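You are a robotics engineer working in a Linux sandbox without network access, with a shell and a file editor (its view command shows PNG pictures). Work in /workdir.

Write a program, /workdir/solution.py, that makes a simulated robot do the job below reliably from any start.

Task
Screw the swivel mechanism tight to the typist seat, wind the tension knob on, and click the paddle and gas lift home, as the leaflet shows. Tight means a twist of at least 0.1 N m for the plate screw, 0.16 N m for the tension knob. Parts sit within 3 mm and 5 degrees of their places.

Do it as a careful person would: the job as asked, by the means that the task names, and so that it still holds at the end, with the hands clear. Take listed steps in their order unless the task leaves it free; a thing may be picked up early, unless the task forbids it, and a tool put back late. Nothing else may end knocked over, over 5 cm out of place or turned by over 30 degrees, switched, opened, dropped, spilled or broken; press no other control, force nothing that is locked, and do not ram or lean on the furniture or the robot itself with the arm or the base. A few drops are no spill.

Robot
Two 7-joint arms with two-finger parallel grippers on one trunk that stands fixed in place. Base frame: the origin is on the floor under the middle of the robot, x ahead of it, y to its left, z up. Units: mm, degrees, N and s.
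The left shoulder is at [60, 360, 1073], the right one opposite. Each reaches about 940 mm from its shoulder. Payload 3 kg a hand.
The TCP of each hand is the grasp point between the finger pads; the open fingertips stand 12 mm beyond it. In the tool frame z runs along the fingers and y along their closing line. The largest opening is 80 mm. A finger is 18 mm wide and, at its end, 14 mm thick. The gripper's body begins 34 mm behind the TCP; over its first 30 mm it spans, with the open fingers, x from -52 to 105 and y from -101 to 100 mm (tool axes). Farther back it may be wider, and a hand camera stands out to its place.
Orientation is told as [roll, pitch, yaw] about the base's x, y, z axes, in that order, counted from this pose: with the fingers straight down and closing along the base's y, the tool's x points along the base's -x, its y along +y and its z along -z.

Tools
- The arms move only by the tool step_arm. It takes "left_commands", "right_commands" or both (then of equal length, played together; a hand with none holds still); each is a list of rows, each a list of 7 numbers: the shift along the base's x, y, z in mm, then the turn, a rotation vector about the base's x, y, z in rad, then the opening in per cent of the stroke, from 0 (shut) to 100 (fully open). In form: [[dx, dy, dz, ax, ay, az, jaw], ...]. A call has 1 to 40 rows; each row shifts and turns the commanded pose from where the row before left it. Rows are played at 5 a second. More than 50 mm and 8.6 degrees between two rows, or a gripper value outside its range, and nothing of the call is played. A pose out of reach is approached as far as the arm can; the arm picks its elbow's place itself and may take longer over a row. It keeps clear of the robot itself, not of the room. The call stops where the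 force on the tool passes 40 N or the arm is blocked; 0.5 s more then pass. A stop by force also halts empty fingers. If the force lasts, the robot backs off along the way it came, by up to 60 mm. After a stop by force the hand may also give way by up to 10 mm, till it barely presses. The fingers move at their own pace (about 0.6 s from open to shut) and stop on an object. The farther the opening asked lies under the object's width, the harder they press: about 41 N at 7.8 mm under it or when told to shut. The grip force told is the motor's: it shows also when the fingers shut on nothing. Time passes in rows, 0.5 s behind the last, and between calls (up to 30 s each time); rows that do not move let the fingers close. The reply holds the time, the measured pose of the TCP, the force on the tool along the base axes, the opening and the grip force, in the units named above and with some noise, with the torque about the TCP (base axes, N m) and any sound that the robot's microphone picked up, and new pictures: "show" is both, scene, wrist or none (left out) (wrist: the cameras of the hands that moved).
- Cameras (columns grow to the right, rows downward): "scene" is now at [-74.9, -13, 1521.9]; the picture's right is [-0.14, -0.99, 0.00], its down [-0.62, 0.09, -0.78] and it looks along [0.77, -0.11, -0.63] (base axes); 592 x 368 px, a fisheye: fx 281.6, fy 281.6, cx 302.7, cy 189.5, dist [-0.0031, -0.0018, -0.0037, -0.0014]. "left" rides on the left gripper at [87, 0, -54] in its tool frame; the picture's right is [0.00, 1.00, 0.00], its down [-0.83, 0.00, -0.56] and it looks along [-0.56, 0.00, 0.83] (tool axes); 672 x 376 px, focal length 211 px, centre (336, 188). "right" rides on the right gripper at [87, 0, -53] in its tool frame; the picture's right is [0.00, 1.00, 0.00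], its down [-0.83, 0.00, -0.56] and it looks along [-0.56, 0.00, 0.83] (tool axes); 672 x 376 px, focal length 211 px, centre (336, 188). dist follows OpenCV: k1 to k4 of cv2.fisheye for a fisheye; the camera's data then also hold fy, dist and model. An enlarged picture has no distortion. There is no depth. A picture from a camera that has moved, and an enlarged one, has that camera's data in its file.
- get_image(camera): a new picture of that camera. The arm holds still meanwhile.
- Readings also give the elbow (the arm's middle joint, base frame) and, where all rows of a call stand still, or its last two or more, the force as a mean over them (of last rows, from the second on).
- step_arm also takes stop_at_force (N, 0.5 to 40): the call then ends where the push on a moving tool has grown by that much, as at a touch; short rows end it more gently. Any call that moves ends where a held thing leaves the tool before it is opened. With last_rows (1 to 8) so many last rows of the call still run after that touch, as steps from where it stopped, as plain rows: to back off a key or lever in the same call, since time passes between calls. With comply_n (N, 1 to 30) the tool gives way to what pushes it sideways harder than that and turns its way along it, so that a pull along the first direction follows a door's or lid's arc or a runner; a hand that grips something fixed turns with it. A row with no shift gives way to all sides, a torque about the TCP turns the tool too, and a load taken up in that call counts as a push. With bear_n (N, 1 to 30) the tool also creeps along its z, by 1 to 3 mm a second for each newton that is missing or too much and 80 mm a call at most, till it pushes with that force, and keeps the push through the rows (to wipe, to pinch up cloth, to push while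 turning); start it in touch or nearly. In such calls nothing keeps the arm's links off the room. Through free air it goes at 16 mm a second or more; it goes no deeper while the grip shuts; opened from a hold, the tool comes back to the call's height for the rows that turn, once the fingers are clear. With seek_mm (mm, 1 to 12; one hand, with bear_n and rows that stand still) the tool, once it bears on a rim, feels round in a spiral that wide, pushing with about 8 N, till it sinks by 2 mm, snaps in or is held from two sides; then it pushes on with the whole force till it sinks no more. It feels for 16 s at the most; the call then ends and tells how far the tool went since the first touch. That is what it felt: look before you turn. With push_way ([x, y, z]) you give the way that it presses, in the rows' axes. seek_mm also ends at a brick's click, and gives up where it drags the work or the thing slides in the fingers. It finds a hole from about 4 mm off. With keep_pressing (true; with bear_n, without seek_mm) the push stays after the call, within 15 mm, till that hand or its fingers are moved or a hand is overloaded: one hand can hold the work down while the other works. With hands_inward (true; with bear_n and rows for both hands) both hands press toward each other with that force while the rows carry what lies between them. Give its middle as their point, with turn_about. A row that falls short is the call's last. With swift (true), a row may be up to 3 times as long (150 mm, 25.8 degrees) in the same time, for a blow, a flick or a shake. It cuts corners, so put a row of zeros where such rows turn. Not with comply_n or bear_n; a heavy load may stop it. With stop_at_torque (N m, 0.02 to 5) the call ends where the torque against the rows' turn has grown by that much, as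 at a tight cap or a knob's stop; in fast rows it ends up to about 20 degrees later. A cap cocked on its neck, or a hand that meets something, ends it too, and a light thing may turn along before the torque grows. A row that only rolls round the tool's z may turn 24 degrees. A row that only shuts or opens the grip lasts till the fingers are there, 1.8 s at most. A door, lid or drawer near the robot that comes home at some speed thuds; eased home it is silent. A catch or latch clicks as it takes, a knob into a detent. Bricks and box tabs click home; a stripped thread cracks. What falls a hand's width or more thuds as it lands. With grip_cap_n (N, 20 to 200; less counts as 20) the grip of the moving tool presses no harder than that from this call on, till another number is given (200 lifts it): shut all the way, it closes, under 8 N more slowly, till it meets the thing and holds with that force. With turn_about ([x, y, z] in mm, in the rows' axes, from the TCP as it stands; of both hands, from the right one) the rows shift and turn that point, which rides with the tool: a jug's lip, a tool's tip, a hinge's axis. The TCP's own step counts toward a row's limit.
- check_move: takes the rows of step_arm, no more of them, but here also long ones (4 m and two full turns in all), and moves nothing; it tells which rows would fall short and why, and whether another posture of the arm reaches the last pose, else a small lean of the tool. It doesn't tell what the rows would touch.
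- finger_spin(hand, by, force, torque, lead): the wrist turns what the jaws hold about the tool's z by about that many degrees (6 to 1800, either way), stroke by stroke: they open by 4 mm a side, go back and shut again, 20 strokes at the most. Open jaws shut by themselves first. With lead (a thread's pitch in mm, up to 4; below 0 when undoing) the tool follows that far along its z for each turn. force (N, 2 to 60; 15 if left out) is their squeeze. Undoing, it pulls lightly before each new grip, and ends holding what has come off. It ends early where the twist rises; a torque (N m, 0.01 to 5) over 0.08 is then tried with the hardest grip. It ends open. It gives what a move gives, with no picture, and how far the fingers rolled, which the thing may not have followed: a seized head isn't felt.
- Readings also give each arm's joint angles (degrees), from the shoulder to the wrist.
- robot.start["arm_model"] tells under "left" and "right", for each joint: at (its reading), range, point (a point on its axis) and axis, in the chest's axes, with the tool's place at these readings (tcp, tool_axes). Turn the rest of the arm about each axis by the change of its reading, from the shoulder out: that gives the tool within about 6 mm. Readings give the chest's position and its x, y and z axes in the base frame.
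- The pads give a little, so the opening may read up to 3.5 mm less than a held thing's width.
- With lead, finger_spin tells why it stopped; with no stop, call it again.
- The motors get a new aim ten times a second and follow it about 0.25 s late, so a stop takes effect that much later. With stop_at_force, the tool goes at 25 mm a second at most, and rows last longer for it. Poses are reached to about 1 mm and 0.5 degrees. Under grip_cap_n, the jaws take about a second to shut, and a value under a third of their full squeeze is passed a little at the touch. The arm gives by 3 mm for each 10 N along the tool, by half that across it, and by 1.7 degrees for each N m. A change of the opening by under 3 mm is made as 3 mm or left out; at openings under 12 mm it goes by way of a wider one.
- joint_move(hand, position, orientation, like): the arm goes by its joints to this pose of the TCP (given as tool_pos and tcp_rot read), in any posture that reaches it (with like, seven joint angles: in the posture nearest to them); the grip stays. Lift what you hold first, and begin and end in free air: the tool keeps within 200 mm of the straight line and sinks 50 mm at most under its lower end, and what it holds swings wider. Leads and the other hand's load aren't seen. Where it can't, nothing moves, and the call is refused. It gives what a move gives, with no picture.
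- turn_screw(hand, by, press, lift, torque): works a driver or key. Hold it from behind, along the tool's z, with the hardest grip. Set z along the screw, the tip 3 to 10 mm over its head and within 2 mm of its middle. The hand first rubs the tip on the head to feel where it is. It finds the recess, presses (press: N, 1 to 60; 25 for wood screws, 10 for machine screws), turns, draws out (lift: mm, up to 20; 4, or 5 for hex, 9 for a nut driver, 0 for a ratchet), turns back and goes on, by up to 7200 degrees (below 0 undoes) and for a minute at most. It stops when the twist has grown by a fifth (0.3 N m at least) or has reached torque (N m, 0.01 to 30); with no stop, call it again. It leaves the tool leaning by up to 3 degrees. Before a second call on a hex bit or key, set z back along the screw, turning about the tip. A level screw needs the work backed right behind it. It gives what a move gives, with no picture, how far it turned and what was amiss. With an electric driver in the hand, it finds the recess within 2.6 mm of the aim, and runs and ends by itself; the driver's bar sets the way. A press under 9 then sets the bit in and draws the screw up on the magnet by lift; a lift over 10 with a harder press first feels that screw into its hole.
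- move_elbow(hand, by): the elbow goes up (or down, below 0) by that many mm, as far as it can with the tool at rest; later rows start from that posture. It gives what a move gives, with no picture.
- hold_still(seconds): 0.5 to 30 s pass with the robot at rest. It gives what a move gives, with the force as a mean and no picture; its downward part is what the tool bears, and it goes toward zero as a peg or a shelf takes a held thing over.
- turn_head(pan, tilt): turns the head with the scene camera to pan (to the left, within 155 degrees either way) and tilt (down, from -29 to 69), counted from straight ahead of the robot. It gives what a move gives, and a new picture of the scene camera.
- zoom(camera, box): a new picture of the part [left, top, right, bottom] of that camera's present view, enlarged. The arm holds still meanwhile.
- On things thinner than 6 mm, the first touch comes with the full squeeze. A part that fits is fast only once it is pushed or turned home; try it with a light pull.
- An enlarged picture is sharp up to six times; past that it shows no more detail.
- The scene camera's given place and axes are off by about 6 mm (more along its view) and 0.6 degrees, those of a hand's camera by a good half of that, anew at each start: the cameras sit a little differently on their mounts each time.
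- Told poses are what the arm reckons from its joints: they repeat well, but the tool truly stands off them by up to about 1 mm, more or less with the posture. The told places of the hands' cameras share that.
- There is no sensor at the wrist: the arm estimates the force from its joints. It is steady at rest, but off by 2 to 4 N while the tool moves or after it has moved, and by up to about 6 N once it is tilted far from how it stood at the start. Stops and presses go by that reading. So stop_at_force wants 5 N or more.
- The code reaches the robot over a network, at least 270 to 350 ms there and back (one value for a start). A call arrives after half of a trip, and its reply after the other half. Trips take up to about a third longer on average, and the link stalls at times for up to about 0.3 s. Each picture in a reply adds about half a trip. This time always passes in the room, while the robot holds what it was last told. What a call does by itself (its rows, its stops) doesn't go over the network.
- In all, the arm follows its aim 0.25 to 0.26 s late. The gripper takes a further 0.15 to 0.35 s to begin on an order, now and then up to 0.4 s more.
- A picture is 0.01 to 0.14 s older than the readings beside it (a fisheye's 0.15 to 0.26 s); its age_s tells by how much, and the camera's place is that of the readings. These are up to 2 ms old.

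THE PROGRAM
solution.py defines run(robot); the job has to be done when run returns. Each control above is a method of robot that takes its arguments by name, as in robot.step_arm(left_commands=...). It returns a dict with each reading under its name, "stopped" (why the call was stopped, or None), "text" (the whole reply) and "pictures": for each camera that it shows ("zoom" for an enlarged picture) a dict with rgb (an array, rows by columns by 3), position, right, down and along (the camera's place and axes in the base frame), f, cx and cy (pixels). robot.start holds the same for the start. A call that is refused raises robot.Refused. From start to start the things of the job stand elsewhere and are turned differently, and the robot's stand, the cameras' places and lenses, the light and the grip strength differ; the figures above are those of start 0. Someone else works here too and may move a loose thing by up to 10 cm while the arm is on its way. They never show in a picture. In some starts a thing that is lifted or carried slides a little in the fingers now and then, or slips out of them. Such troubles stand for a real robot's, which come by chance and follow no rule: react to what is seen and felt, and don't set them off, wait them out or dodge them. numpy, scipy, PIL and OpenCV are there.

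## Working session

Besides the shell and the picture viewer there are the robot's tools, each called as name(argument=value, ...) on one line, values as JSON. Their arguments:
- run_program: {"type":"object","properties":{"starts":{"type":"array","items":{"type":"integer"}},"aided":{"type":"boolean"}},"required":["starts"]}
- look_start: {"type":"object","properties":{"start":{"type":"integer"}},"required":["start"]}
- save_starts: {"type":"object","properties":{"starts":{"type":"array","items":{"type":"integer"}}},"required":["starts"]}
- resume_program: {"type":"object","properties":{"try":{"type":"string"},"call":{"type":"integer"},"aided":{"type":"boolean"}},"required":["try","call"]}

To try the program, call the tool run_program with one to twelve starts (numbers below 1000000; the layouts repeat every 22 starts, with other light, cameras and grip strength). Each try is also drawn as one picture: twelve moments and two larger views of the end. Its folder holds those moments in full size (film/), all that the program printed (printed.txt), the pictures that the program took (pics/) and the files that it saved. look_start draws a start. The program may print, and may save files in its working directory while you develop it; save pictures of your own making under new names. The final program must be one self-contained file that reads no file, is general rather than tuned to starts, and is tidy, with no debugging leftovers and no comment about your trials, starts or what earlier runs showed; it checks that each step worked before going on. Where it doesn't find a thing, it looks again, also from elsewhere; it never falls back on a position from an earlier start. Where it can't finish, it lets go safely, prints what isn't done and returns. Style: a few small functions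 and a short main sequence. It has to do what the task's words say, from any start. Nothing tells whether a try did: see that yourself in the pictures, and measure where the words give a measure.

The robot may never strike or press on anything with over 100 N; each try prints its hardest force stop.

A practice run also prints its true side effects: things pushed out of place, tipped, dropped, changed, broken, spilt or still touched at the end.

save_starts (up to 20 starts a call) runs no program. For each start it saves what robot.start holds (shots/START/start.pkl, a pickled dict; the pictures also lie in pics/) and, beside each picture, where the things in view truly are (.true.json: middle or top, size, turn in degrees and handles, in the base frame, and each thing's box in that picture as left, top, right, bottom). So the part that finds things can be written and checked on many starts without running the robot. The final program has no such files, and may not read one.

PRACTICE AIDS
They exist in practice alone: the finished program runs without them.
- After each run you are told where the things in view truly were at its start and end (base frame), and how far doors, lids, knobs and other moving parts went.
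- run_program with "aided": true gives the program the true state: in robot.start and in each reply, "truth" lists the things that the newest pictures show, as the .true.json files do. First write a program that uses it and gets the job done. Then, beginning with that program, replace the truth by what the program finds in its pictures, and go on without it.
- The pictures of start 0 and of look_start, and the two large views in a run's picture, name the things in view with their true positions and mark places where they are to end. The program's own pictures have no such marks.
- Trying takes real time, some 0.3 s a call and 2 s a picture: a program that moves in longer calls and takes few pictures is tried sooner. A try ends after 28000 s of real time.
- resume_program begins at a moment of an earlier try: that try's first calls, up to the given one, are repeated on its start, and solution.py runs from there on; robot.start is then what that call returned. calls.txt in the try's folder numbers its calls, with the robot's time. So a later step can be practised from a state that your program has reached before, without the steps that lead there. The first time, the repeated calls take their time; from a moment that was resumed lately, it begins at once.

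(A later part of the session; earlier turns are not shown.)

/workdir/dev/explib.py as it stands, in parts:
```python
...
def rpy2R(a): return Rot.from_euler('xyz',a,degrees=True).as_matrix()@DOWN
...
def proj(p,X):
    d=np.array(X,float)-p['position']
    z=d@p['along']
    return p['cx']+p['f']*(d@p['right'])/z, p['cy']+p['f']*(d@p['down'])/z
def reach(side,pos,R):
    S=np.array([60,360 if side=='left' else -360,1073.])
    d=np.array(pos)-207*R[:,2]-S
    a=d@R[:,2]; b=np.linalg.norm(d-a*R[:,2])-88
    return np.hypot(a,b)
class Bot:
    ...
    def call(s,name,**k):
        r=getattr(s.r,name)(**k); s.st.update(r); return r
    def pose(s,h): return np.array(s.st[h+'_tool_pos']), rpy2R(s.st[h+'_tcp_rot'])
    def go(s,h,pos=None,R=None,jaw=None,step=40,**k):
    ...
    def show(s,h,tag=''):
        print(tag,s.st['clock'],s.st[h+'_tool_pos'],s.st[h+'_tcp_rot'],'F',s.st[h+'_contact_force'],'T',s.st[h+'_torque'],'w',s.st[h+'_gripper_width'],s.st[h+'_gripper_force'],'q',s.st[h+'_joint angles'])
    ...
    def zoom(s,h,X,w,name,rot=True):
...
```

View /workdir/my/a.png

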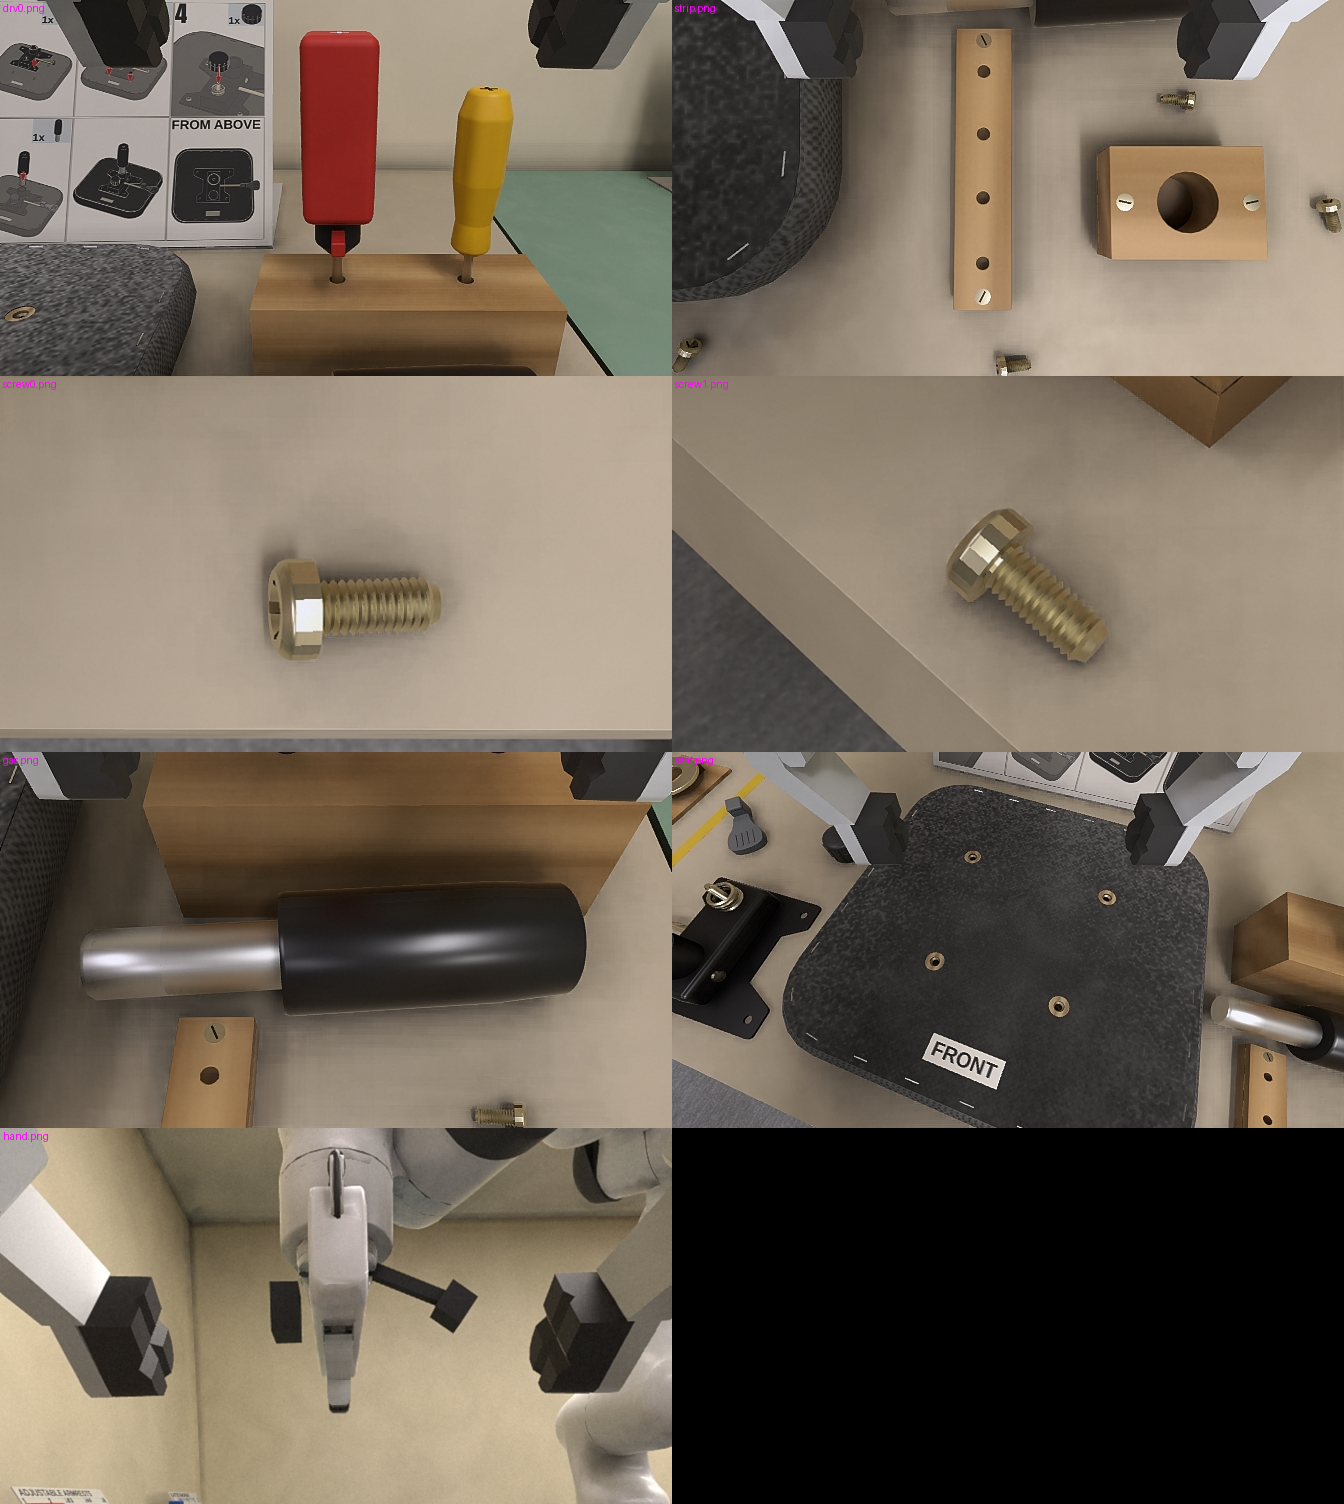

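```bash
cd /workdir; cat >> dev/explib.py <<'E'
    def truth(s,name=None,cam='scene'):
        r=s.r.get_image(camera=cam)
        out=[t for t in r['truth'] if name is None or t['name'].startswith(name)]
        print('TRUTH',[(t['name'][:10],t['centre'],t.get('yaw'),t.get('tilt')) for t in out])
        return out
    def rows(s,h,rows,**k):
        r=s.call('step_arm',**{h+'_commands':[[float(v) for v in x] for x in rows]},**k)
        s.jaw[h]=rows[-1][6]
        return r
def brief(r):
    print(' | '.join(l for l in r['text'].split('\n') if not l.startswith(('left','right','chest','head','clock'))), '| stopped:',r['stopped'])
E
cat > dev/e3.py <<'E'
def run(robot):
    b=Bot(robot)
    b.go('left',[480,400,1100])
    h='right'
    b.go(h,[680,-90,880],rpy2R([0,0,0]),jaw=0)
    for pitch,yaw in ((0,0),(-20,180),(-27,180),(-35,180),(-45,180),(40,180),(48,180),(55,180),(65,180)):
        pass
    for pitch in (0,20,30,40,50,60):
        b.go(h,[680,-130,880],rpy2R([0,0,90]))
        R=rpy2R([0,pitch,90])
        b.go(h,[680,-130,860],R)
        r=b.go(h,[680,-130,795],R,step=3,stop_at_force=6)
        b.show(h,f'pitch {pitch}')
        b.go(h,b.pose(h)[0]+[0,0,30])
    for pitch in (-20,-30,-40):
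        b.go(h,[680,-90,900],rpy2R([0,0,90]))
        R=rpy2R([0,pitch,90])
        b.go(h,[680,-90,870],R)
        r=b.go(h,[680,-90,795],R,step=3,stop_at_force=6)
        b.show(h,f'pitch {pitch}')
        b.go(h,b.pose(h)[0]+[0,0,30])
    b.go(h,[680,-90,880],rpy2R([0,0,0]))
    b.go(h,[760,-90,815],rpy2R([0,0,0]))
    r=b.rows(h,[[0,0,0,0,0,0,0]]*5,bear_n=25); brief(r); b.show(h)
    r=b.rows(h,[[-2,0,0,0,0,0,0]]*10,bear_n=25); brief(r); b.show(h)
    b.truth('typist')
    b.go(h,b.pose(h)[0]+[0,0,30])
E
cat dev/explib.py dev/e3.py > solution.py
```

```text
(no output)
```

run_program(starts=[0], aided=true)

```text
start 0: the program ran to its end; ended at 105 s after 44 calls; force stops 2, the hardest at 40 N; side effects: none; picture: runs/006_start0/film.png
truly, at the start (base frame, mm): typist seat middle [781.0, -90.0, 767.0], turned -90.0 degrees; swivel mechanism middle [672.0, 225.0, 770.0], turned 93.0 degrees; plate screw middle [659.0, -526.0, 744.0], turned -157.0 degrees; plate screw middle [725.0, -443.0, 744.0], turned 134.0 degrees; plate screw middle [579.0, -351.0, 744.0], turned -137.0 degrees; plate screw middle [584.0, -174.0, 744.0], turned -163.0 degrees; tension knob middle [833.0, 153.0, 754.0], turned 145.0 degrees; lever paddle middle [816.0, 296.0, 750.0], turned -133.0 degrees; short gas lift middle [786.0, -383.0, 765.0], turned 2.0 degrees; electric cross screwdriver middle [855.0, -362.0, 899.0], turned -90.0 degrees
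truly, at the end (base frame, mm): typist seat middle [774.0, -91.0, 767.0], turned -90.0 degrees; swivel mechanism middle [672.0, 225.0, 770.0], turned 93.0 degrees; plate screw middle [659.0, -526.0, 744.0], turned -157.0 degrees; plate screw middle [725.0, -443.0, 744.0], turned 134.0 degrees; plate screw middle [579.0, -351.0, 744.0], turned -137.0 degrees; plate screw middle [584.0, -174.0, 744.0], turned -163.0 degrees; tension knob middle [833.0, 153.0, 754.0], turned 145.0 degrees; lever paddle middle [816.0, 296.0, 750.0], turned -133.0 degrees; short gas lift middle [786.0, -383.0, 765.0], turned 2.0 degrees; way bar (green end pushed in: it drives in; red: o middle [850.0, -362.0, 848.0], slid to 5.0 (shut -5.0, open 5.0); electric cross screwdriver shaft middle [856.0, -362.0, 795.0], turned to -0.0 degrees (shut 0.0, open 360.0); electric cross screwdriver middle [855.0, -362.0, 899.0], turned -90.0 degrees; leaflet middle [1116.0, -84.0, 873.0], turned -88.0 degrees; stool castor middle [647.0, 537.0, 782.0], turned -90.0 degrees; cross screwdriver middle [855.0, -447.0, 841.0], turned -90.0 degrees; spindle bush middle [641.0, 455.0, 757.0], turned -90.0 degrees
truly, parts that move: way bar (green end pushed in: it drives in; red: o slides from -5 (shut) to 5 (open) mm: 5 at the start, 5 to 5 on the way, 5 at the end; electric cross screwdriver shaft turns from 0 (shut) to 360 (open) degrees: -0 at the start, -0 to -0 on the way, -0 at the end
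10.6] [0.2, 40.0, 90.1] F [-1.2, 3.1, 0.6] T [-0.28, -0.03, -0.36] w 0.0 28.7 q [21.8, 52.7, 10.4, 78.6, -43.3, 77.7, -39.7]
STOP stopped in row 20 (right hand): the force on the tool changed by as much as was asked; the commanded pose now lies on the row's line, as far along as the tool got
pitch 50 53.2 [679.6, -128.8, 810.1] [-0.5, 50.4, 89.6] F [-1.2, 4.2, 0.1] T [-0.13, -0.03, -0.27] w 0.0 28.0 q [27.3, 57.9, 6.9, 71.3, -46.5, 87.1, -39.1]
STOP stopped in row 16 (right hand): the force on the tool changed by as much as was asked; the commanded pose now lies on the row's line, as far along as the tool got
pitch 60 63.4 [680.5, -129.2, 818.0] [-0.3, 60.0, 89.5] F [-1.5, 2.6, -1.2] T [-0.08, 0.12, -0.07] w 0.0 28.8 q [31.8, 63.5, 3.5, 63.0, -48.9, 96.4, -40.9]
STOP stopped in row 22 (right hand): the force on the tool passed its limit at 40 N (the readings are from after the stop); the commanded pose is now the measured one
pitch -20 73.6 [679.7, -90.2, 810.4] [0.1, -20.1, 90.0] F [1.1, -0.5, 0.9] T [-0.1, 0.04, 0.04] w 0.0 0.1 q [-8.9, 46.6, 32.2, 102.6, -6.2, 30.9, -71.3]
STOP stopped in row 23 (right hand): the force on the tool changed by as much as was asked; the commanded pose now lies on the row's line, as far along as the tool got
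pitch -30 83.3 [679.9, -89.2, 811.0] [-0.2, -29.9, 90.4] F [1.4, 1.5, 0.9] T [-0.22, 0.11, 0.12] w 0.0 0.1 q [-15.8, 49.7, 38.5, 104.3, 2.3, 27.3, -82.3]
STOP stopped in row 20 (right hand): the force on the tool changed by as much as was asked; the commanded pose now lies on the row's line, as far along as the tool got
pitch -40 92.9 [679.8, -89.5, 818.7] [-0.1, -39.3, 89.8] F [1.9, 1.7, 0.4] T [0.03, 0.07, 0.24] w 0.0 0.1 q [-22.3, 52.8, 44.7, 105.5, 11.0, 26.1, -92.6]
stops so far: 2, the hardest at 40 N | stopped in row 3 (right hand): the force on the tool passed its limit at 40 N (the readings are from after the stop); the commanded pose is now the measured one | stopped: stopped in row 3 (right hand): the force on the tool passed its limit at 40 N (the readings are from after the stop); the commanded pose is now the measured one
 100.4 [760.0, -90.6, 807.9] [0.0, -0.1, 0.1] F [0.9, 1.2, 0.0] T [0.02, -0.03, -0.05] w 0.0 0.0 q [23.4, 55.6, -3.3, 72.1, 3.4, 52.3, 19.3]
stops so far: 2, the hardest at 40 N | stopped: None
 103.2 [750.9, -90.3, 808.4] [0.1, -1.7, 0.2] F [20.4, 0.4, 25.0] T [-0.2, 0.02, 0.15] w 0.0 0.3 q [24.0, 52.9, -3.5, 77.4, 3.0, 48.1, 19.8]
TRUTH [('typist sea', [775.0, -91.0, 767.0], -90.0, 0)]
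```

```bash
cd /workdir; grep -v STOP runs/006_start0/printed.txt | head -4 | cut -c1-150; python3 - <<'E'
from PIL import Image
a=Image.open('runs/005_start0/hand.png').crop((236,60,500,300)).resize((792,720),Image.LANCZOS)
b=Image.open('runs/005_start0/hand.png').crop((0,100,240,300)).resize((864,720),Image.LANCZOS)
g=Image.new('RGB',(1656,720)); g.paste(a,(0,0)); g.paste(b,(792,0)); g.save('my/a.png')
E
```

```text
pitch 0 16.4 [680.1, -129.2, 808.2] [-0.1, 0.0, 90.1] F [0.3, 1.9, 1.9] T [-0.17, 0.11, -0.02] w 0.0 28.0 q [-1.5, 43.6, 24.1, 99.7, -24.9, 41.9, -54.
pitch 20 24.9 [681.0, -130.0, 810.5] [0.3, 20.1, 90.1] F [0.2, 2.2, 1.8] T [-0.14, -0.04, -0.31] w 0.0 28.1 q [10.6, 46.0, 16.8, 90.3, -35.8, 59.4, -4
pitch 30 33.7 [678.8, -130.3, 810.8] [0.2, 30.2, 90.3] F [-2.2, 2.0, 1.3] T [-0.13, -0.1, -0.05] w 0.0 28.4 q [16.3, 48.5, 13.6, 85.4, -40.1, 68.4, -4
pitch 40 43.0 [680.0, -128.9, 810.6] [0.2, 40.0, 90.1] F [-1.2, 3.1, 0.6] T [-0.28, -0.03, -0.36] w 0.0 28.7 q [21.8, 52.7, 10.4, 78.6, -43.3, 77.7, -
```

View /workdir/my/a.png

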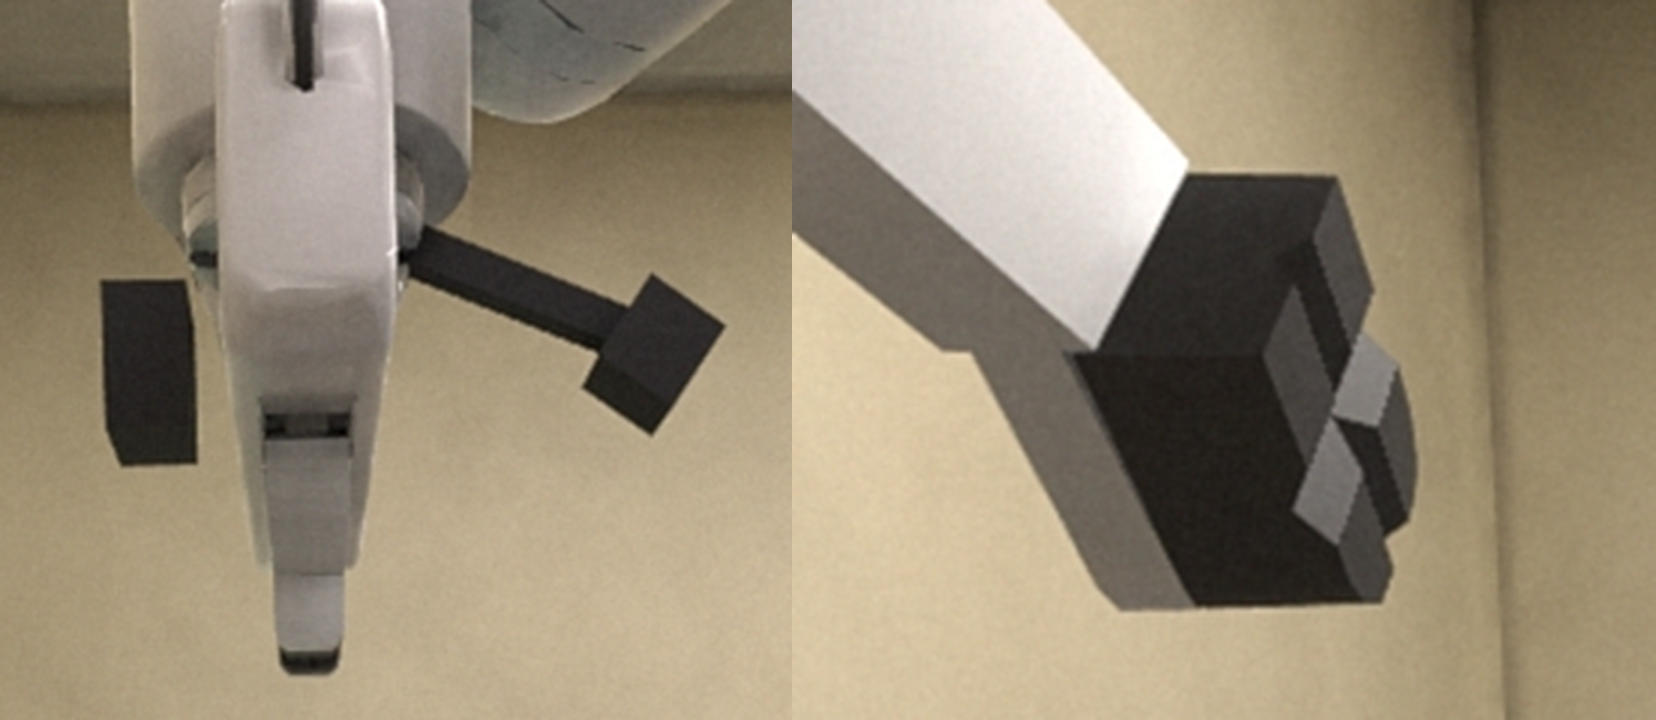

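```bash
cd /workdir; cat > dev/e4.py <<'E'
def run(robot):
    b=Bot(robot)
    b.go('left',[480,400,1100])
    h='right'
    c=np.array(b.truth('typist')[0]['centre'])
    b.go(h,[c[0],c[1],880],rpy2R([0,0,0]),jaw=80)
    b.go(h,[c[0],c[1],812])
    r=b.go(h,[c[0],c[1],805],step=1,stop_at_force=6); b.show(h)
    for N in (12,18,24,28):
        r=b.rows(h,[[0,0,0,0,0,0,80]]*6,bear_n=N); brief(r); b.show(h)
        r=b.rows(h,[[-3,0,0,0,0,0,80]]*10,bear_n=N); brief(r); b.show(h)
        b.truth('typist')
    b.go(h,b.pose(h)[0]+[0,0,30])
    b.go(h,b.pose(h)[0]+[-100,0,130])
E
cat dev/explib.py dev/e4.py > solution.py
```

```text
(no output)
```

run_program(starts=[2,3], aided=true)

```text
start 2: the program ran to its end; ended at 35 s after 19 calls; force stops 0; side effects: none; picture: runs/007_start2/film.png
truly, at the start (base frame, mm): typist seat middle [707.0, -32.0, 767.0], turned -90.0 degrees; swivel mechanism middle [691.0, 297.0, 770.0], turned -117.0 degrees; plate screw middle [532.0, -314.0, 744.0], turned -173.0 degrees; plate screw middle [556.0, -402.0, 744.0], turned -104.0 degrees; plate screw middle [725.0, -293.0, 744.0], turned -81.0 degrees; tension knob middle [897.0, 355.0, 754.0], turned -65.0 degrees; lever paddle middle [898.0, 259.0, 750.0], turned -80.0 degrees; short gas lift middle [647.0, -422.0, 765.0], turned -125.0 degrees; electric cross screwdriver middle [805.0, -263.0, 899.0], turned -90.0 degrees; cross screwdriver middle [805.0, -348.0, 841.0], turned -90.0 degrees; way bar (green end pushed in: it drives in; red: o middle [800.0, -263.0, 848.0], slid to 5.0 (shut -5.0, open 5.0)
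truly, at the end (base frame, mm): typist seat middle [660.0, -32.0, 767.0], turned -92.0 degrees; swivel mechanism middle [691.0, 297.0, 770.0], turned -117.0 degrees; plate screw middle [532.0, -314.0, 744.0], turned -173.0 degrees; plate screw middle [556.0, -402.0, 744.0], turned -104.0 degrees; plate screw middle [725.0, -293.0, 744.0], turned -81.0 degrees; tension knob middle [897.0, 355.0, 754.0], turned -65.0 degrees; lever paddle middle [898.0, 259.0, 750.0], turned -80.0 degrees; short gas lift middle [647.0, -422.0, 765.0], turned -125.0 degrees; spindle bush middle [591.0, 555.0, 757.0], turned -90.0 degrees; electric cross screwdriver middle [805.0, -263.0, 899.0], turned -90.0 degrees; way bar (green end pushed in: it drives in; red: o middle [800.0, -263.0, 848.0], slid to 5.0 (shut -5.0, open 5.0); stool castor middle [597.0, 637.0, 782.0], turned -90.0 degrees; fibre washer middle [701.0, 540.0, 757.0], turned -90.0 degrees; stool castor middle [669.0, 637.0, 782.0], turned -90.0 degrees
truly, parts that move: way bar (green end pushed in: it drives in; red: o slides from -5 (shut) to 5 (open) mm: 5 at the start, 5 to 5 on the way, 5 at the end
TRUTH [('typist sea', [707.0, -32.0, 767.0], -90.0, 0)]
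STOP stopped in row 8 (right hand): the force on the tool changed by as much as was asked; the commanded pose now lies on the row's line, as far along as the tool got
 9.8 [707.1, -32.2, 807.2] [0.0, 0.0, -0.1] F [2.2, -1.3, 2.6] T [0.16, 0.11, 0.05] w 64.1 0.2 q [18.4, 51.3, 10.9, 81.1, -11.3, 48.6, 32.8]
 | stopped: None
 11.8 [707.7, -31.3, 807.4] [0.1, 0.0, -0.1] F [-0.8, -0.5, 12.1] T [-0.22, 0.16, 0.01] w 63.8 0.1 q [18.5, 51.5, 10.9, 80.7, -11.3, 48.8, 32.8]
 | stopped: None
 14.7 [683.5, -33.3, 807.4] [0.0, -0.7, 0.0] F [11.1, -1.0, 14.2] T [-0.19, 0.02, 0.06] w 64.1 0.1 q [18.7, 47.3, 10.7, 88.8, -11.7, 44.4, 34.4]
TRUTH [('typist sea', [706.0, -32.0, 767.0], -90.0, 0)]
 | stopped: None
 17.3 [683.5, -33.3, 807.4] [0.0, -0.7, 0.0] F [10.0, -2.1, 17.5] T [-0.24, 0.07, 0.12] w 64.1 0.1 q [18.7, 47.3, 10.7, 88.8, -11.7, 44.4, 34.4]
 | stopped: None
 20.2 [656.9, -33.1, 807.5] [0.0, -1.1, 0.1] F [17.4, 0.4, 19.0] T [-0.5, 0.11, 0.42] w 64.1 0.1 q [19.2, 43.4, 10.7, 96.0, -12.0, 40.6, 36.0]
TRUTH [('typist sea', [699.0, -31.0, 767.0], -90.0, 0)]
 | stopped: None
 22.9 [656.7, -33.1, 807.5] [0.0, -1.0, 0.0] F [14.2, -1.3, 24.7] T [-0.35, 0.21, 0.31] w 63.8 0.1 q [19.2, 43.5, 10.7, 96.0, -12.0, 40.7, 36.0]
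 | stopped: None
 25.8 [626.9, -32.4, 807.6] [0.0, -1.2, -0.1] F [16.5, 1.1, 23.2] T [-0.36, -0.02, 0.11] w 64.1 0.4 q [20.0, 39.7, 10.7, 103.0, -12.2, 37.3, 38.0]
TRUTH [('typist sea', [680.0, -31.0, 767.0], -91.0, 0)]
 | stopped: None
 28.4 [626.9, -32.4, 807.6] [0.0, -1.1, -0.1] F [15.5, 0.4, 26.5] T [-0.41, 0.0, 0.09] w 64.1 0.1 q [20.0, 39.7, 10.7, 103.0, -12.2, 37.4, 37.9]
 | stopped: None
 31.2 [599.4, -32.5, 807.4] [0.0, -1.4, 0.1] F [22.7, -0.9, 28.3] T [-0.24, 0.34, 0.38] w 63.8 0.2 q [20.8, 36.5, 10.7, 109.2, -12.6, 34.2, 39.6]
TRUTH [('typist sea', [660.0, -32.0, 767.0], -92.0, 0)]

start 3: the program ran to its end; ended at 36 s after 19 calls; force stops 0; side effects: none; picture: runs/007_start3/film.png
truly, at the start (base frame, mm): typist seat middle [768.0, -82.0, 767.0], turned -94.0 degrees; swivel mechanism middle [678.0, 225.0, 770.0], turned -172.0 degrees; plate screw middle [539.0, -375.0, 744.0], turned -49.0 degrees; plate screw middle [567.0, -521.0, 744.0], turned -149.0 degrees; plate screw middle [714.0, -480.0, 744.0], turned -130.0 degrees; tension knob middle [847.0, 159.0, 754.0], turned -132.0 degrees; lever paddle middle [895.0, 248.0, 750.0], turned -10.0 degrees; short gas lift middle [718.0, -408.0, 837.0], turned -176.0 degrees; electric cross screwdriver middle [805.0, -362.0, 899.0], turned -90.0 degrees; cross screwdriver middle [805.0, -447.0, 841.0], turned -90.0 degrees; way bar (green end pushed in: it drives in; red: o middle [800.0, -362.0, 848.0], slid to 5.0 (shut -5.0, open 5.0)
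truly, at the end (base frame, mm): typist seat middle [738.0, -83.0, 767.0], turned -95.0 degrees; swivel mechanism middle [678.0, 225.0, 770.0], turned -172.0 degrees; plate screw middle [539.0, -375.0, 744.0], turned -49.0 degrees; plate screw middle [567.0, -521.0, 744.0], turned -149.0 degrees; plate screw middle [714.0, -480.0, 744.0], turned -130.0 degrees; tension knob middle [847.0, 159.0, 754.0], turned -132.0 degrees; lever paddle middle [895.0, 248.0, 750.0], turned -10.0 degrees; short gas lift middle [718.0, -408.0, 837.0], turned -176.0 degrees; stool castor middle [597.0, 537.0, 782.0], turned -90.0 degrees; spindle bush middle [591.0, 455.0, 757.0], turned -90.0 degrees; electric cross screwdriver middle [805.0, -362.0, 899.0], turned -90.0 degrees; stool castor middle [669.0, 537.0, 782.0], turned -90.0 degrees; way bar (green end pushed in: it drives in; red: o middle [800.0, -362.0, 848.0], slid to 5.0 (shut -5.0, open 5.0); fibre washer middle [701.0, 440.0, 757.0], turned -90.0 degrees; electric cross screwdriver shaft middle [806.0, -362.0, 795.0], turned to -0.0 degrees (shut 0.0, open 360.0); stool castor middle [741.0, 537.0, 782.0], turned -90.0 degrees
truly, parts that move: way bar (green end pushed in: it drives in; red: o slides from -5 (shut) to 5 (open) mm: 5 at the start, 5 to 5 on the way, 5 at the end; electric cross screwdriver shaft turns from 0 (shut) to 360 (open) degrees: -0 at the start, -0 to -0 on the way, -0 at the end
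TRUTH [('typist sea', [768.0, -82.0, 767.0], -94.0, 0)]
STOP stopped in row 8 (right hand): the force on the tool changed by as much as was asked; the commanded pose now lies on the row's line, as far along as the tool got
 10.7 [767.7, -82.5, 807.2] [0.0, 0.0, -0.1] F [0.5, 0.1, 1.1] T [0.11, 0.11, 0.06] w 63.9 0.1 q [15.8, 58.4, 8.4, 67.4, -8.8, 54.8, 25.5]
 | stopped: None
 12.7 [767.9, -82.0, 807.2] [0.0, 0.0, -0.1] F [-5.5, -2.3, 11.4] T [0.0, 0.09, 0.04] w 63.9 0.0 q [15.9, 58.6, 8.4, 67.1, -8.8, 54.9, 25.5]
 | stopped: None
 15.6 [743.4, -83.2, 807.4] [0.0, -0.8, 0.0] F [11.2, 0.0, 11.2] T [-0.26, 0.42, 0.19] w 63.9 0.1 q [15.9, 53.0, 8.3, 77.8, -9.2, 49.2, 26.9]
TRUTH [('typist sea', [767.0, -82.0, 767.0], -94.0, 0)]
 | stopped: None
 18.2 [743.4, -83.2, 807.3] [0.0, -0.8, 0.0] F [9.1, -2.4, 16.8] T [-0.12, 0.5, 0.08] w 63.9 0.1 q [15.9, 53.0, 8.3, 77.6, -9.2, 49.3, 26.8]
 | stopped: None
 21.0 [715.7, -83.2, 807.3] [0.0, -1.1, 0.0] F [14.8, -2.8, 17.8] T [0.05, 0.41, 0.32] w 63.9 0.1 q [16.1, 48.2, 8.3, 86.7, -9.4, 44.7, 28.3]
TRUTH [('typist sea', [764.0, -82.0, 767.0], -94.0, 0)]
 | stopped: None
 23.6 [715.7, -83.1, 807.3] [0.0, -1.0, 0.0] F [11.5, -3.7, 23.8] T [0.15, 0.47, 0.3] w 63.9 0.0 q [16.1, 48.3, 8.3, 86.6, -9.4, 44.8, 28.3]
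 | stopped: None
 26.5 [689.0, -82.9, 807.5] [0.0, -1.5, 0.0] F [19.2, -0.4, 23.6] T [-0.52, 0.46, 0.25] w 63.9 0.1 q [16.6, 44.1, 8.2, 94.6, -9.7, 40.7, 29.7]
TRUTH [('typist sea', [754.0, -82.0, 767.0], -94.0, 0)]
 | stopped: None
 29.1 [688.3, -82.8, 807.3] [0.0, -1.4, 0.1] F [18.1, -1.6, 27.8] T [-0.1, 0.42, 0.17] w 63.6 0.1 q [16.6, 44.0, 8.3, 94.6, -9.7, 40.7, 29.7]
 | stopped: None
 31.9 [661.3, -82.5, 807.3] [0.0, -1.6, 0.0] F [19.2, -1.7, 31.7] T [0.19, 0.22, 0.12] w 63.9 0.1 q [17.2, 40.4, 8.2, 101.5, -9.9, 37.3, 31.2]
TRUTH [('typist sea', [738.0, -83.0, 767.0], -95.0, 0)]
```

```bash
cd /workdir; cat >> dev/explib.py <<'E'
def go2(b,pl,Rl,pr,Rr,jl=None,jr=None,step=40,**k):
    D={}
    for h,p,R,j in (('left',pl,Rl,jl),('right',pr,Rr,jr)):
        p0,R0=b.pose(h)
        if j is not None: b.jaw[h]=j
        D[h]=(np.array(p)-p0, Rot.from_matrix((R if R is not None else R0)@R0.T).as_rotvec())
    n=int(max(max(1,np.ceil(np.linalg.norm(d)/step),np.ceil(np.linalg.norm(w)/.14)) for d,w in D.values()))
    r=b.call('step_arm',**{h+'_commands':[[float(v) for v in (*(d/n),*(w/n),b.jaw[h])]]*n for h,(d,w) in D.items()},**k)
    if r['stopped']: print('STOP',r['stopped'])
    return r
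E
cat > dev/e5.py <<'E'
def run(robot):
    b=Bot(robot)
    c=np.array(b.truth('typist')[0]['centre'])
    x=c[0]-70
    Rl,Rr=rpy2R([0,0,90]),rpy2R([0,0,-90])
    go2(b,[x,c[1]+195,950],Rl,[x,c[1]-195,950],Rr,0,0)
    go2(b,[x,c[1]+195,785],Rl,[x,c[1]-195,785],Rr)
    for h in ('left','right'): b.show(h)
    r=b.call('step_arm',left_commands=[[0,0,0,0,0,0,0]]*10,right_commands=[[0,0,0,0,0,0,0]]*10,bear_n=15,hands_inward=True); brief(r)
    for h in ('left','right'): b.show(h)
    b.truth('typist')
    robot.zoom(camera='scene',box=[150,60,450,250])
    for k in range(2):
        r=b.call('step_arm',left_commands=[[-5,0,0,0,0,0,0]]*12,right_commands=[[-5,0,0,0,0,0,0]]*12,bear_n=15,hands_inward=True); brief(r)
        for h in ('left','right'): b.show(h)
        b.truth('typist')
    go2(b,b.pose('left')[0]+[0,10,0],None,b.pose('right')[0]+[0,-10,0],None)
    go2(b,b.pose('left')[0]+[0,0,150],None,b.pose('right')[0]+[0,0,150],None)
E
cat dev/explib.py dev/e5.py > solution.py
```

```text
(no output)
```

run_program(starts=[2,3], aided=true)

```text
start 2: the program ran to its end; ended at 20 s after 12 calls; force stops 0; side effects: none; picture: runs/008_start2/film.png
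truly, at the start (base frame, mm): typist seat middle [707.0, -32.0, 767.0], turned -90.0 degrees; swivel mechanism middle [691.0, 297.0, 770.0], turned -117.0 degrees; plate screw middle [532.0, -314.0, 744.0], turned -173.0 degrees; plate screw middle [556.0, -402.0, 744.0], turned -104.0 degrees; plate screw middle [725.0, -293.0, 744.0], turned -81.0 degrees; tension knob middle [897.0, 355.0, 754.0], turned -65.0 degrees; lever paddle middle [898.0, 259.0, 750.0], turned -80.0 degrees; short gas lift middle [647.0, -422.0, 765.0], turned -125.0 degrees; electric cross screwdriver middle [805.0, -263.0, 899.0], turned -90.0 degrees; cross screwdriver middle [805.0, -348.0, 841.0], turned -90.0 degrees; way bar (green end pushed in: it drives in; red: o middle [800.0, -263.0, 848.0], slid to 5.0 (shut -5.0, open 5.0)
truly, at the end (base frame, mm): typist seat middle [625.0, -32.0, 767.0], turned -90.0 degrees; swivel mechanism middle [691.0, 297.0, 770.0], turned -117.0 degrees; plate screw middle [532.0, -314.0, 744.0], turned -173.0 degrees; plate screw middle [556.0, -402.0, 744.0], turned -104.0 degrees; plate screw middle [725.0, -293.0, 744.0], turned -81.0 degrees; plate screw middle [734.0, -235.0, 744.0], turned 125.0 degrees; tension knob middle [897.0, 355.0, 754.0], turned -65.0 degrees; lever paddle middle [898.0, 259.0, 750.0], turned -80.0 degrees; short gas lift middle [647.0, -422.0, 765.0], turned -125.0 degrees; electric cross screwdriver middle [805.0, -263.0, 899.0], turned -90.0 degrees; way bar (green end pushed in: it drives in; red: o middle [800.0, -263.0, 848.0], slid to 5.0 (shut -5.0, open 5.0); cross screwdriver middle [805.0, -348.0, 841.0], turned -90.0 degrees; electric cross screwdriver shaft middle [806.0, -263.0, 795.0], turned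 to -0.0 degrees (shut 0.0, open 360.0); spindle bush middle [591.0, 555.0, 757.0], turned -90.0 degrees
truly, parts that move: way bar (green end pushed in: it drives in; red: o slides from -5 (shut) to 5 (open) mm: 5 at the start, 5 to 5 on the way, 5 at the end; electric cross screwdriver shaft turns from 0 (shut) to 360 (open) degrees: -0 at the start, -0 to -0 on the way, -0 at the end
TRUTH [('typist sea', [707.0, -32.0, 767.0], -90.0, 0)]
 5.5 [636.7, 162.9, 784.5] [-0.3, 0.2, 89.6] F [-0.9, 0.7, 0.0] T [-0.02, -0.04, -0.12] w 0.0 32.9 q [20.8, 36.3, -1.9, 113.0, 2.4, 30.3, 106.7]
 5.5 [637.3, -227.4, 785.5] [-0.1, 0.3, -89.9] F [1.1, 0.5, 1.7] T [-0.04, 0.15, 0.09] w 0.0 30.5 q [6.1, 34.5, 6.5, 116.6, -6.8, 29.3, 107.3]
 | stopped: None
 8.4 [636.4, 148.5, 784.9] [-0.1, 0.3, 89.4] F [-7.0, 15.6, 4.1] T [-0.35, -0.19, -0.51] w 0.0 32.5 q [22.0, 36.8, -1.8, 111.9, 2.5, 31.2, 107.8]
 8.4 [636.7, -212.6, 785.2] [-0.2, 0.4, -89.9] F [-0.6, -14.1, 1.2] T [0.23, 0.06, 0.3] w 0.0 30.5 q [7.5, 34.8, 6.5, 115.9, -6.7, 29.7, 108.5]
TRUTH [('typist sea', [707.0, -32.0, 767.0], -90.0, 0)]
 | stopped: None
 12.7 [579.5, 149.4, 785.0] [-0.3, 0.3, 89.7] F [6.9, 16.0, 1.4] T [-0.31, 0.24, -0.39] w 0.0 32.2 q [24.3, 30.6, -2.0, 124.0, 2.9, 25.1, 109.7]
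 12.7 [579.8, -212.7, 786.5] [-0.1, 0.4, -90.1] F [3.4, -14.2, 3.7] T [0.11, 0.03, 0.2] w 0.0 30.5 q [8.7, 28.5, 6.3, 127.9, -6.4, 23.8, 110.2]
TRUTH [('typist sea', [667.0, -31.0, 767.0], -90.0, 0)]
 | stopped: None
 16.4 [518.9, 149.1, 785.3] [-0.3, 0.1, 89.9] F [3.5, 15.6, 3.2] T [-0.1, -0.15, -0.21] w 0.0 32.2 q [27.4, 24.9, -2.3, 135.2, 2.9, 19.6, 112.5]
 16.4 [519.8, -212.9, 785.8] [0.3, 0.4, -90.6] F [8.2, -13.8, 1.2] T [0.18, 0.3, -0.1] w 0.0 30.1 q [11.0, 22.8, 5.7, 139.6, -6.4, 17.4, 112.9]
TRUTH [('typist sea', [626.0, -32.0, 767.0], -90.0, 0)]

start 3: the program ran to its end; ended at 20 s after 12 calls; force stops 0; side effects: none; picture: runs/008_start3/film.png
truly, at the start (base frame, mm): typist seat middle [768.0, -82.0, 767.0], turned -94.0 degrees; swivel mechanism middle [678.0, 225.0, 770.0], turned -172.0 degrees; plate screw middle [539.0, -375.0, 744.0], turned -49.0 degrees; plate screw middle [567.0, -521.0, 744.0], turned -149.0 degrees; plate screw middle [714.0, -480.0, 744.0], turned -130.0 degrees; tension knob middle [847.0, 159.0, 754.0], turned -132.0 degrees; lever paddle middle [895.0, 248.0, 750.0], turned -10.0 degrees; short gas lift middle [718.0, -408.0, 837.0], turned -176.0 degrees; electric cross screwdriver middle [805.0, -362.0, 899.0], turned -90.0 degrees; cross screwdriver middle [805.0, -447.0, 841.0], turned -90.0 degrees; way bar (green end pushed in: it drives in; red: o middle [800.0, -362.0, 848.0], slid to 5.0 (shut -5.0, open 5.0)
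truly, at the end (base frame, mm): typist seat middle [687.0, -84.0, 767.0], turned -92.0 degrees; swivel mechanism middle [678.0, 225.0, 770.0], turned -172.0 degrees; plate screw middle [539.0, -375.0, 744.0], turned -49.0 degrees; plate screw middle [628.0, -510.0, 744.0], turned 36.0 degrees; plate screw middle [567.0, -521.0, 744.0], turned -149.0 degrees; plate screw middle [714.0, -480.0, 744.0], turned -130.0 degrees; tension knob middle [847.0, 159.0, 754.0], turned -132.0 degrees; lever paddle middle [895.0, 248.0, 750.0], turned -10.0 degrees; short gas lift middle [718.0, -408.0, 837.0], turned -176.0 degrees; electric cross screwdriver middle [805.0, -362.0, 899.0], turned -90.0 degrees; way bar (green end pushed in: it drives in; red: o middle [800.0, -362.0, 848.0], slid to 5.0 (shut -5.0, open 5.0); electric cross screwdriver shaft middle [806.0, -362.0, 795.0], turned to -0.0 degrees (shut 0.0, open 360.0); cross screwdriver middle [805.0, -447.0, 841.0], turned -90.0 degrees; spindle bush middle [591.0, 455.0, 757.0], turned -90.0 degrees; fibre washer middle [701.0, 440.0, 757.0], turned -90.0 degrees; lock plate middle [796.0, 440.0, 758.0], turned -90.0 degrees
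truly, parts that move: way bar (green end pushed in: it drives in; red: o slides from -5 (shut) to 5 (open) mm: 5 at the start, 5 to 5 on the way, 5 at the end; electric cross screwdriver shaft turns from 0 (shut) to 360 (open) degrees: -0 at the start, -0 to -0 on the way, -0 at the end
TRUTH [('typist sea', [768.0, -82.0, 767.0], -94.0, 0)]
 5.8 [698.3, 113.2, 784.7] [0.3, -0.3, 89.8] F [0.6, 1.1, -0.7] T [-0.11, 0.13, 0.12] w 0.0 33.4 q [26.3, 46.6, -5.8, 93.1, 6.2, 40.9, 107.4]
 5.8 [697.8, -277.1, 784.5] [-0.1, 0.3, -89.5] F [0.7, 1.1, 0.7] T [0.13, 0.16, 0.0] w 0.0 32.3 q [2.7, 40.7, 4.9, 104.5, -5.1, 35.1, 100.1]
 | stopped: None
 8.7 [698.8, 101.6, 785.9] [0.4, -0.2, 89.6] F [-2.6, 18.2, 4.1] T [-0.19, 0.14, -0.25] w 0.0 33.4 q [27.0, 47.3, -5.7, 91.6, 6.2, 41.9, 108.1]
 8.7 [697.9, -262.0, 784.8] [-0.1, 0.3, -90.1] F [-0.4, -11.2, 0.6] T [0.25, 0.23, -0.08] w 0.0 31.9 q [4.1, 41.0, 4.8, 104.0, -4.8, 35.4, 101.7]
TRUTH [('typist sea', [769.0, -84.0, 767.0], -94.0, 0)]
 | stopped: None
 13.1 [641.5, 99.9, 786.3] [0.3, -0.2, 89.9] F [4.6, 16.1, 1.3] T [-0.15, 0.06, -0.11] w 0.0 33.1 q [29.8, 39.8, -5.9, 105.9, 6.5, 35.0, 109.9]
 13.1 [640.8, -263.5, 785.8] [0.0, 0.4, -90.4] F [6.7, -15.3, 0.1] T [0.32, 0.41, -0.08] w 0.0 32.5 q [4.6, 33.7, 4.5, 117.7, -4.4, 28.6, 102.6]
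TRUTH [('typist sea', [729.0, -85.0, 767.0], -92.0, 0)]
 | stopped: None
 16.9 [581.6, 99.9, 786.3] [0.1, -0.2, 90.3] F [6.7, 14.0, 1.4] T [0.08, 0.15, 0.13] w 0.0 32.7 q [33.0, 33.2, -6.1, 118.7, 6.7, 28.6, 112.3]
 16.9 [580.6, -263.2, 786.8] [0.1, 0.4, -90.3] F [6.4, -14.8, 4.4] T [0.16, 0.29, -0.24] w 0.0 31.8 q [5.6, 27.2, 4.3, 130.3, -4.1, 22.4, 103.5]
TRUTH [('typist sea', [687.0, -84.0, 767.0], -92.0, 0)]
```

```bash
cd /workdir; cat >> dev/explib.py <<'E'
import pickle
SHOTS=[]
def aim(X,dist,lean,az,roll):
    """tool z aimed at X from a side: az = direction in which it points, lean from vertical"""
    R=Rot.from_euler('z',az,degrees=True).as_matrix()@rpy2R([0,-lean,0])@Rot.from_euler('z',roll,degrees=True).as_matrix()
    return np.array(X)-R[:,2]*dist,R
def shot(b,h,X,w,name):
    p,R=b.pose(h)
    cam=dict(position=p+R@[87,0,-54],right=R@[0,1,0],down=R@[-.83,0,-.56],along=R@[-.56,0,.83],f=211,cx=336,cy=188)
    u,v=proj(cam,X); hv=min(188,w*211/((np.array(X)-cam['position'])@cam['along'])/2); hh=hv*672/376
    u=np.clip(u,hh,672-hh); v=np.clip(v,hv,376-hv)
    r=b.r.zoom(camera=h,box=[float(x) for x in (u-hh,v-hv,u+hh,v+hv)])
    SHOTS.append(dict(name=name,hand=h,pic=r['pictures']['zoom'],tcp=p,R=R,q=b.st[h+'_joint angles'],w=b.st[h+'_gripper_width'],truth=r.get('truth')))
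    pickle.dump(SHOTS,open('shots.pkl','wb'))
    return r['pictures']['zoom']
E
cat > dev/e6.py <<'E'
def run(robot):
    b=Bot(robot)
    T=b.truth()
    c=np.array([t for t in T if t['name']=='typist seat'][0]['centre'])+[0,0,28]
    m=np.array([t for t in T if t['name']=='swivel mechanism'][0]['centre'])
    d=np.array([t for t in T if t['name']=='electric cross screwdriver'][0]['centre'])
    home={'left':[450,360,1100],'right':[450,-360,1100]}
    go2(b,home['left'],None,home['right'],None)
    for h in ('left','right'):
        S=np.array([60,360 if h=='left' else -360])
        az=np.degrees(np.arctan2(c[1]-S[1],c[0]-S[0]))
        for lean,daz,roll,dist in ((25,0,0,170),(25,0,70,170),(25,0,-70,170),(40,-35,-40,170),(40,35,40,170),(15,0,0,110)):
            p,R=aim(c,dist,lean,az+daz,roll)
            print(reach(h,p,R),end=' ')
            b.go(h,p,R); b.show(h)
            shot(b,h,c,210,'seat')
        p,R=b.pose(h)
        shot(b,h,p+R@[0,0,3],60,'fingers')
        X=m if h=='left' else np.array([d[0]-185,d[1]-10,750])
        b.go(h,[600,X[1],1050],rpy2R([0,0,0]))
        for lean,daz,roll,dist in ((-20,0,0,150),(0,0,70,150),(0,0,-70,150),(20,0,0,150),(0,0,140,150),(0,0,-140,150)):
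            if abs(roll)>100 and (roll>0)==(h=='right'): continue
            p,R=aim(X,dist,lean,daz,roll)
            if abs(roll)>100: b.go(h,p,aim(X,dist,0,0,roll/2)[1])
            b.go(h,p,R); b.show(h)
            shot(b,h,X,220,'mech' if h=='left' else 'strip')
        b.go(h,home[h],aim(X,dist,0,0,70 if h=='left' else -70)[1]); b.go(h,home[h],rpy2R([0,0,0]))
E
cat dev/explib.py dev/e6.py > solution.py
```

```text
(no output)
```

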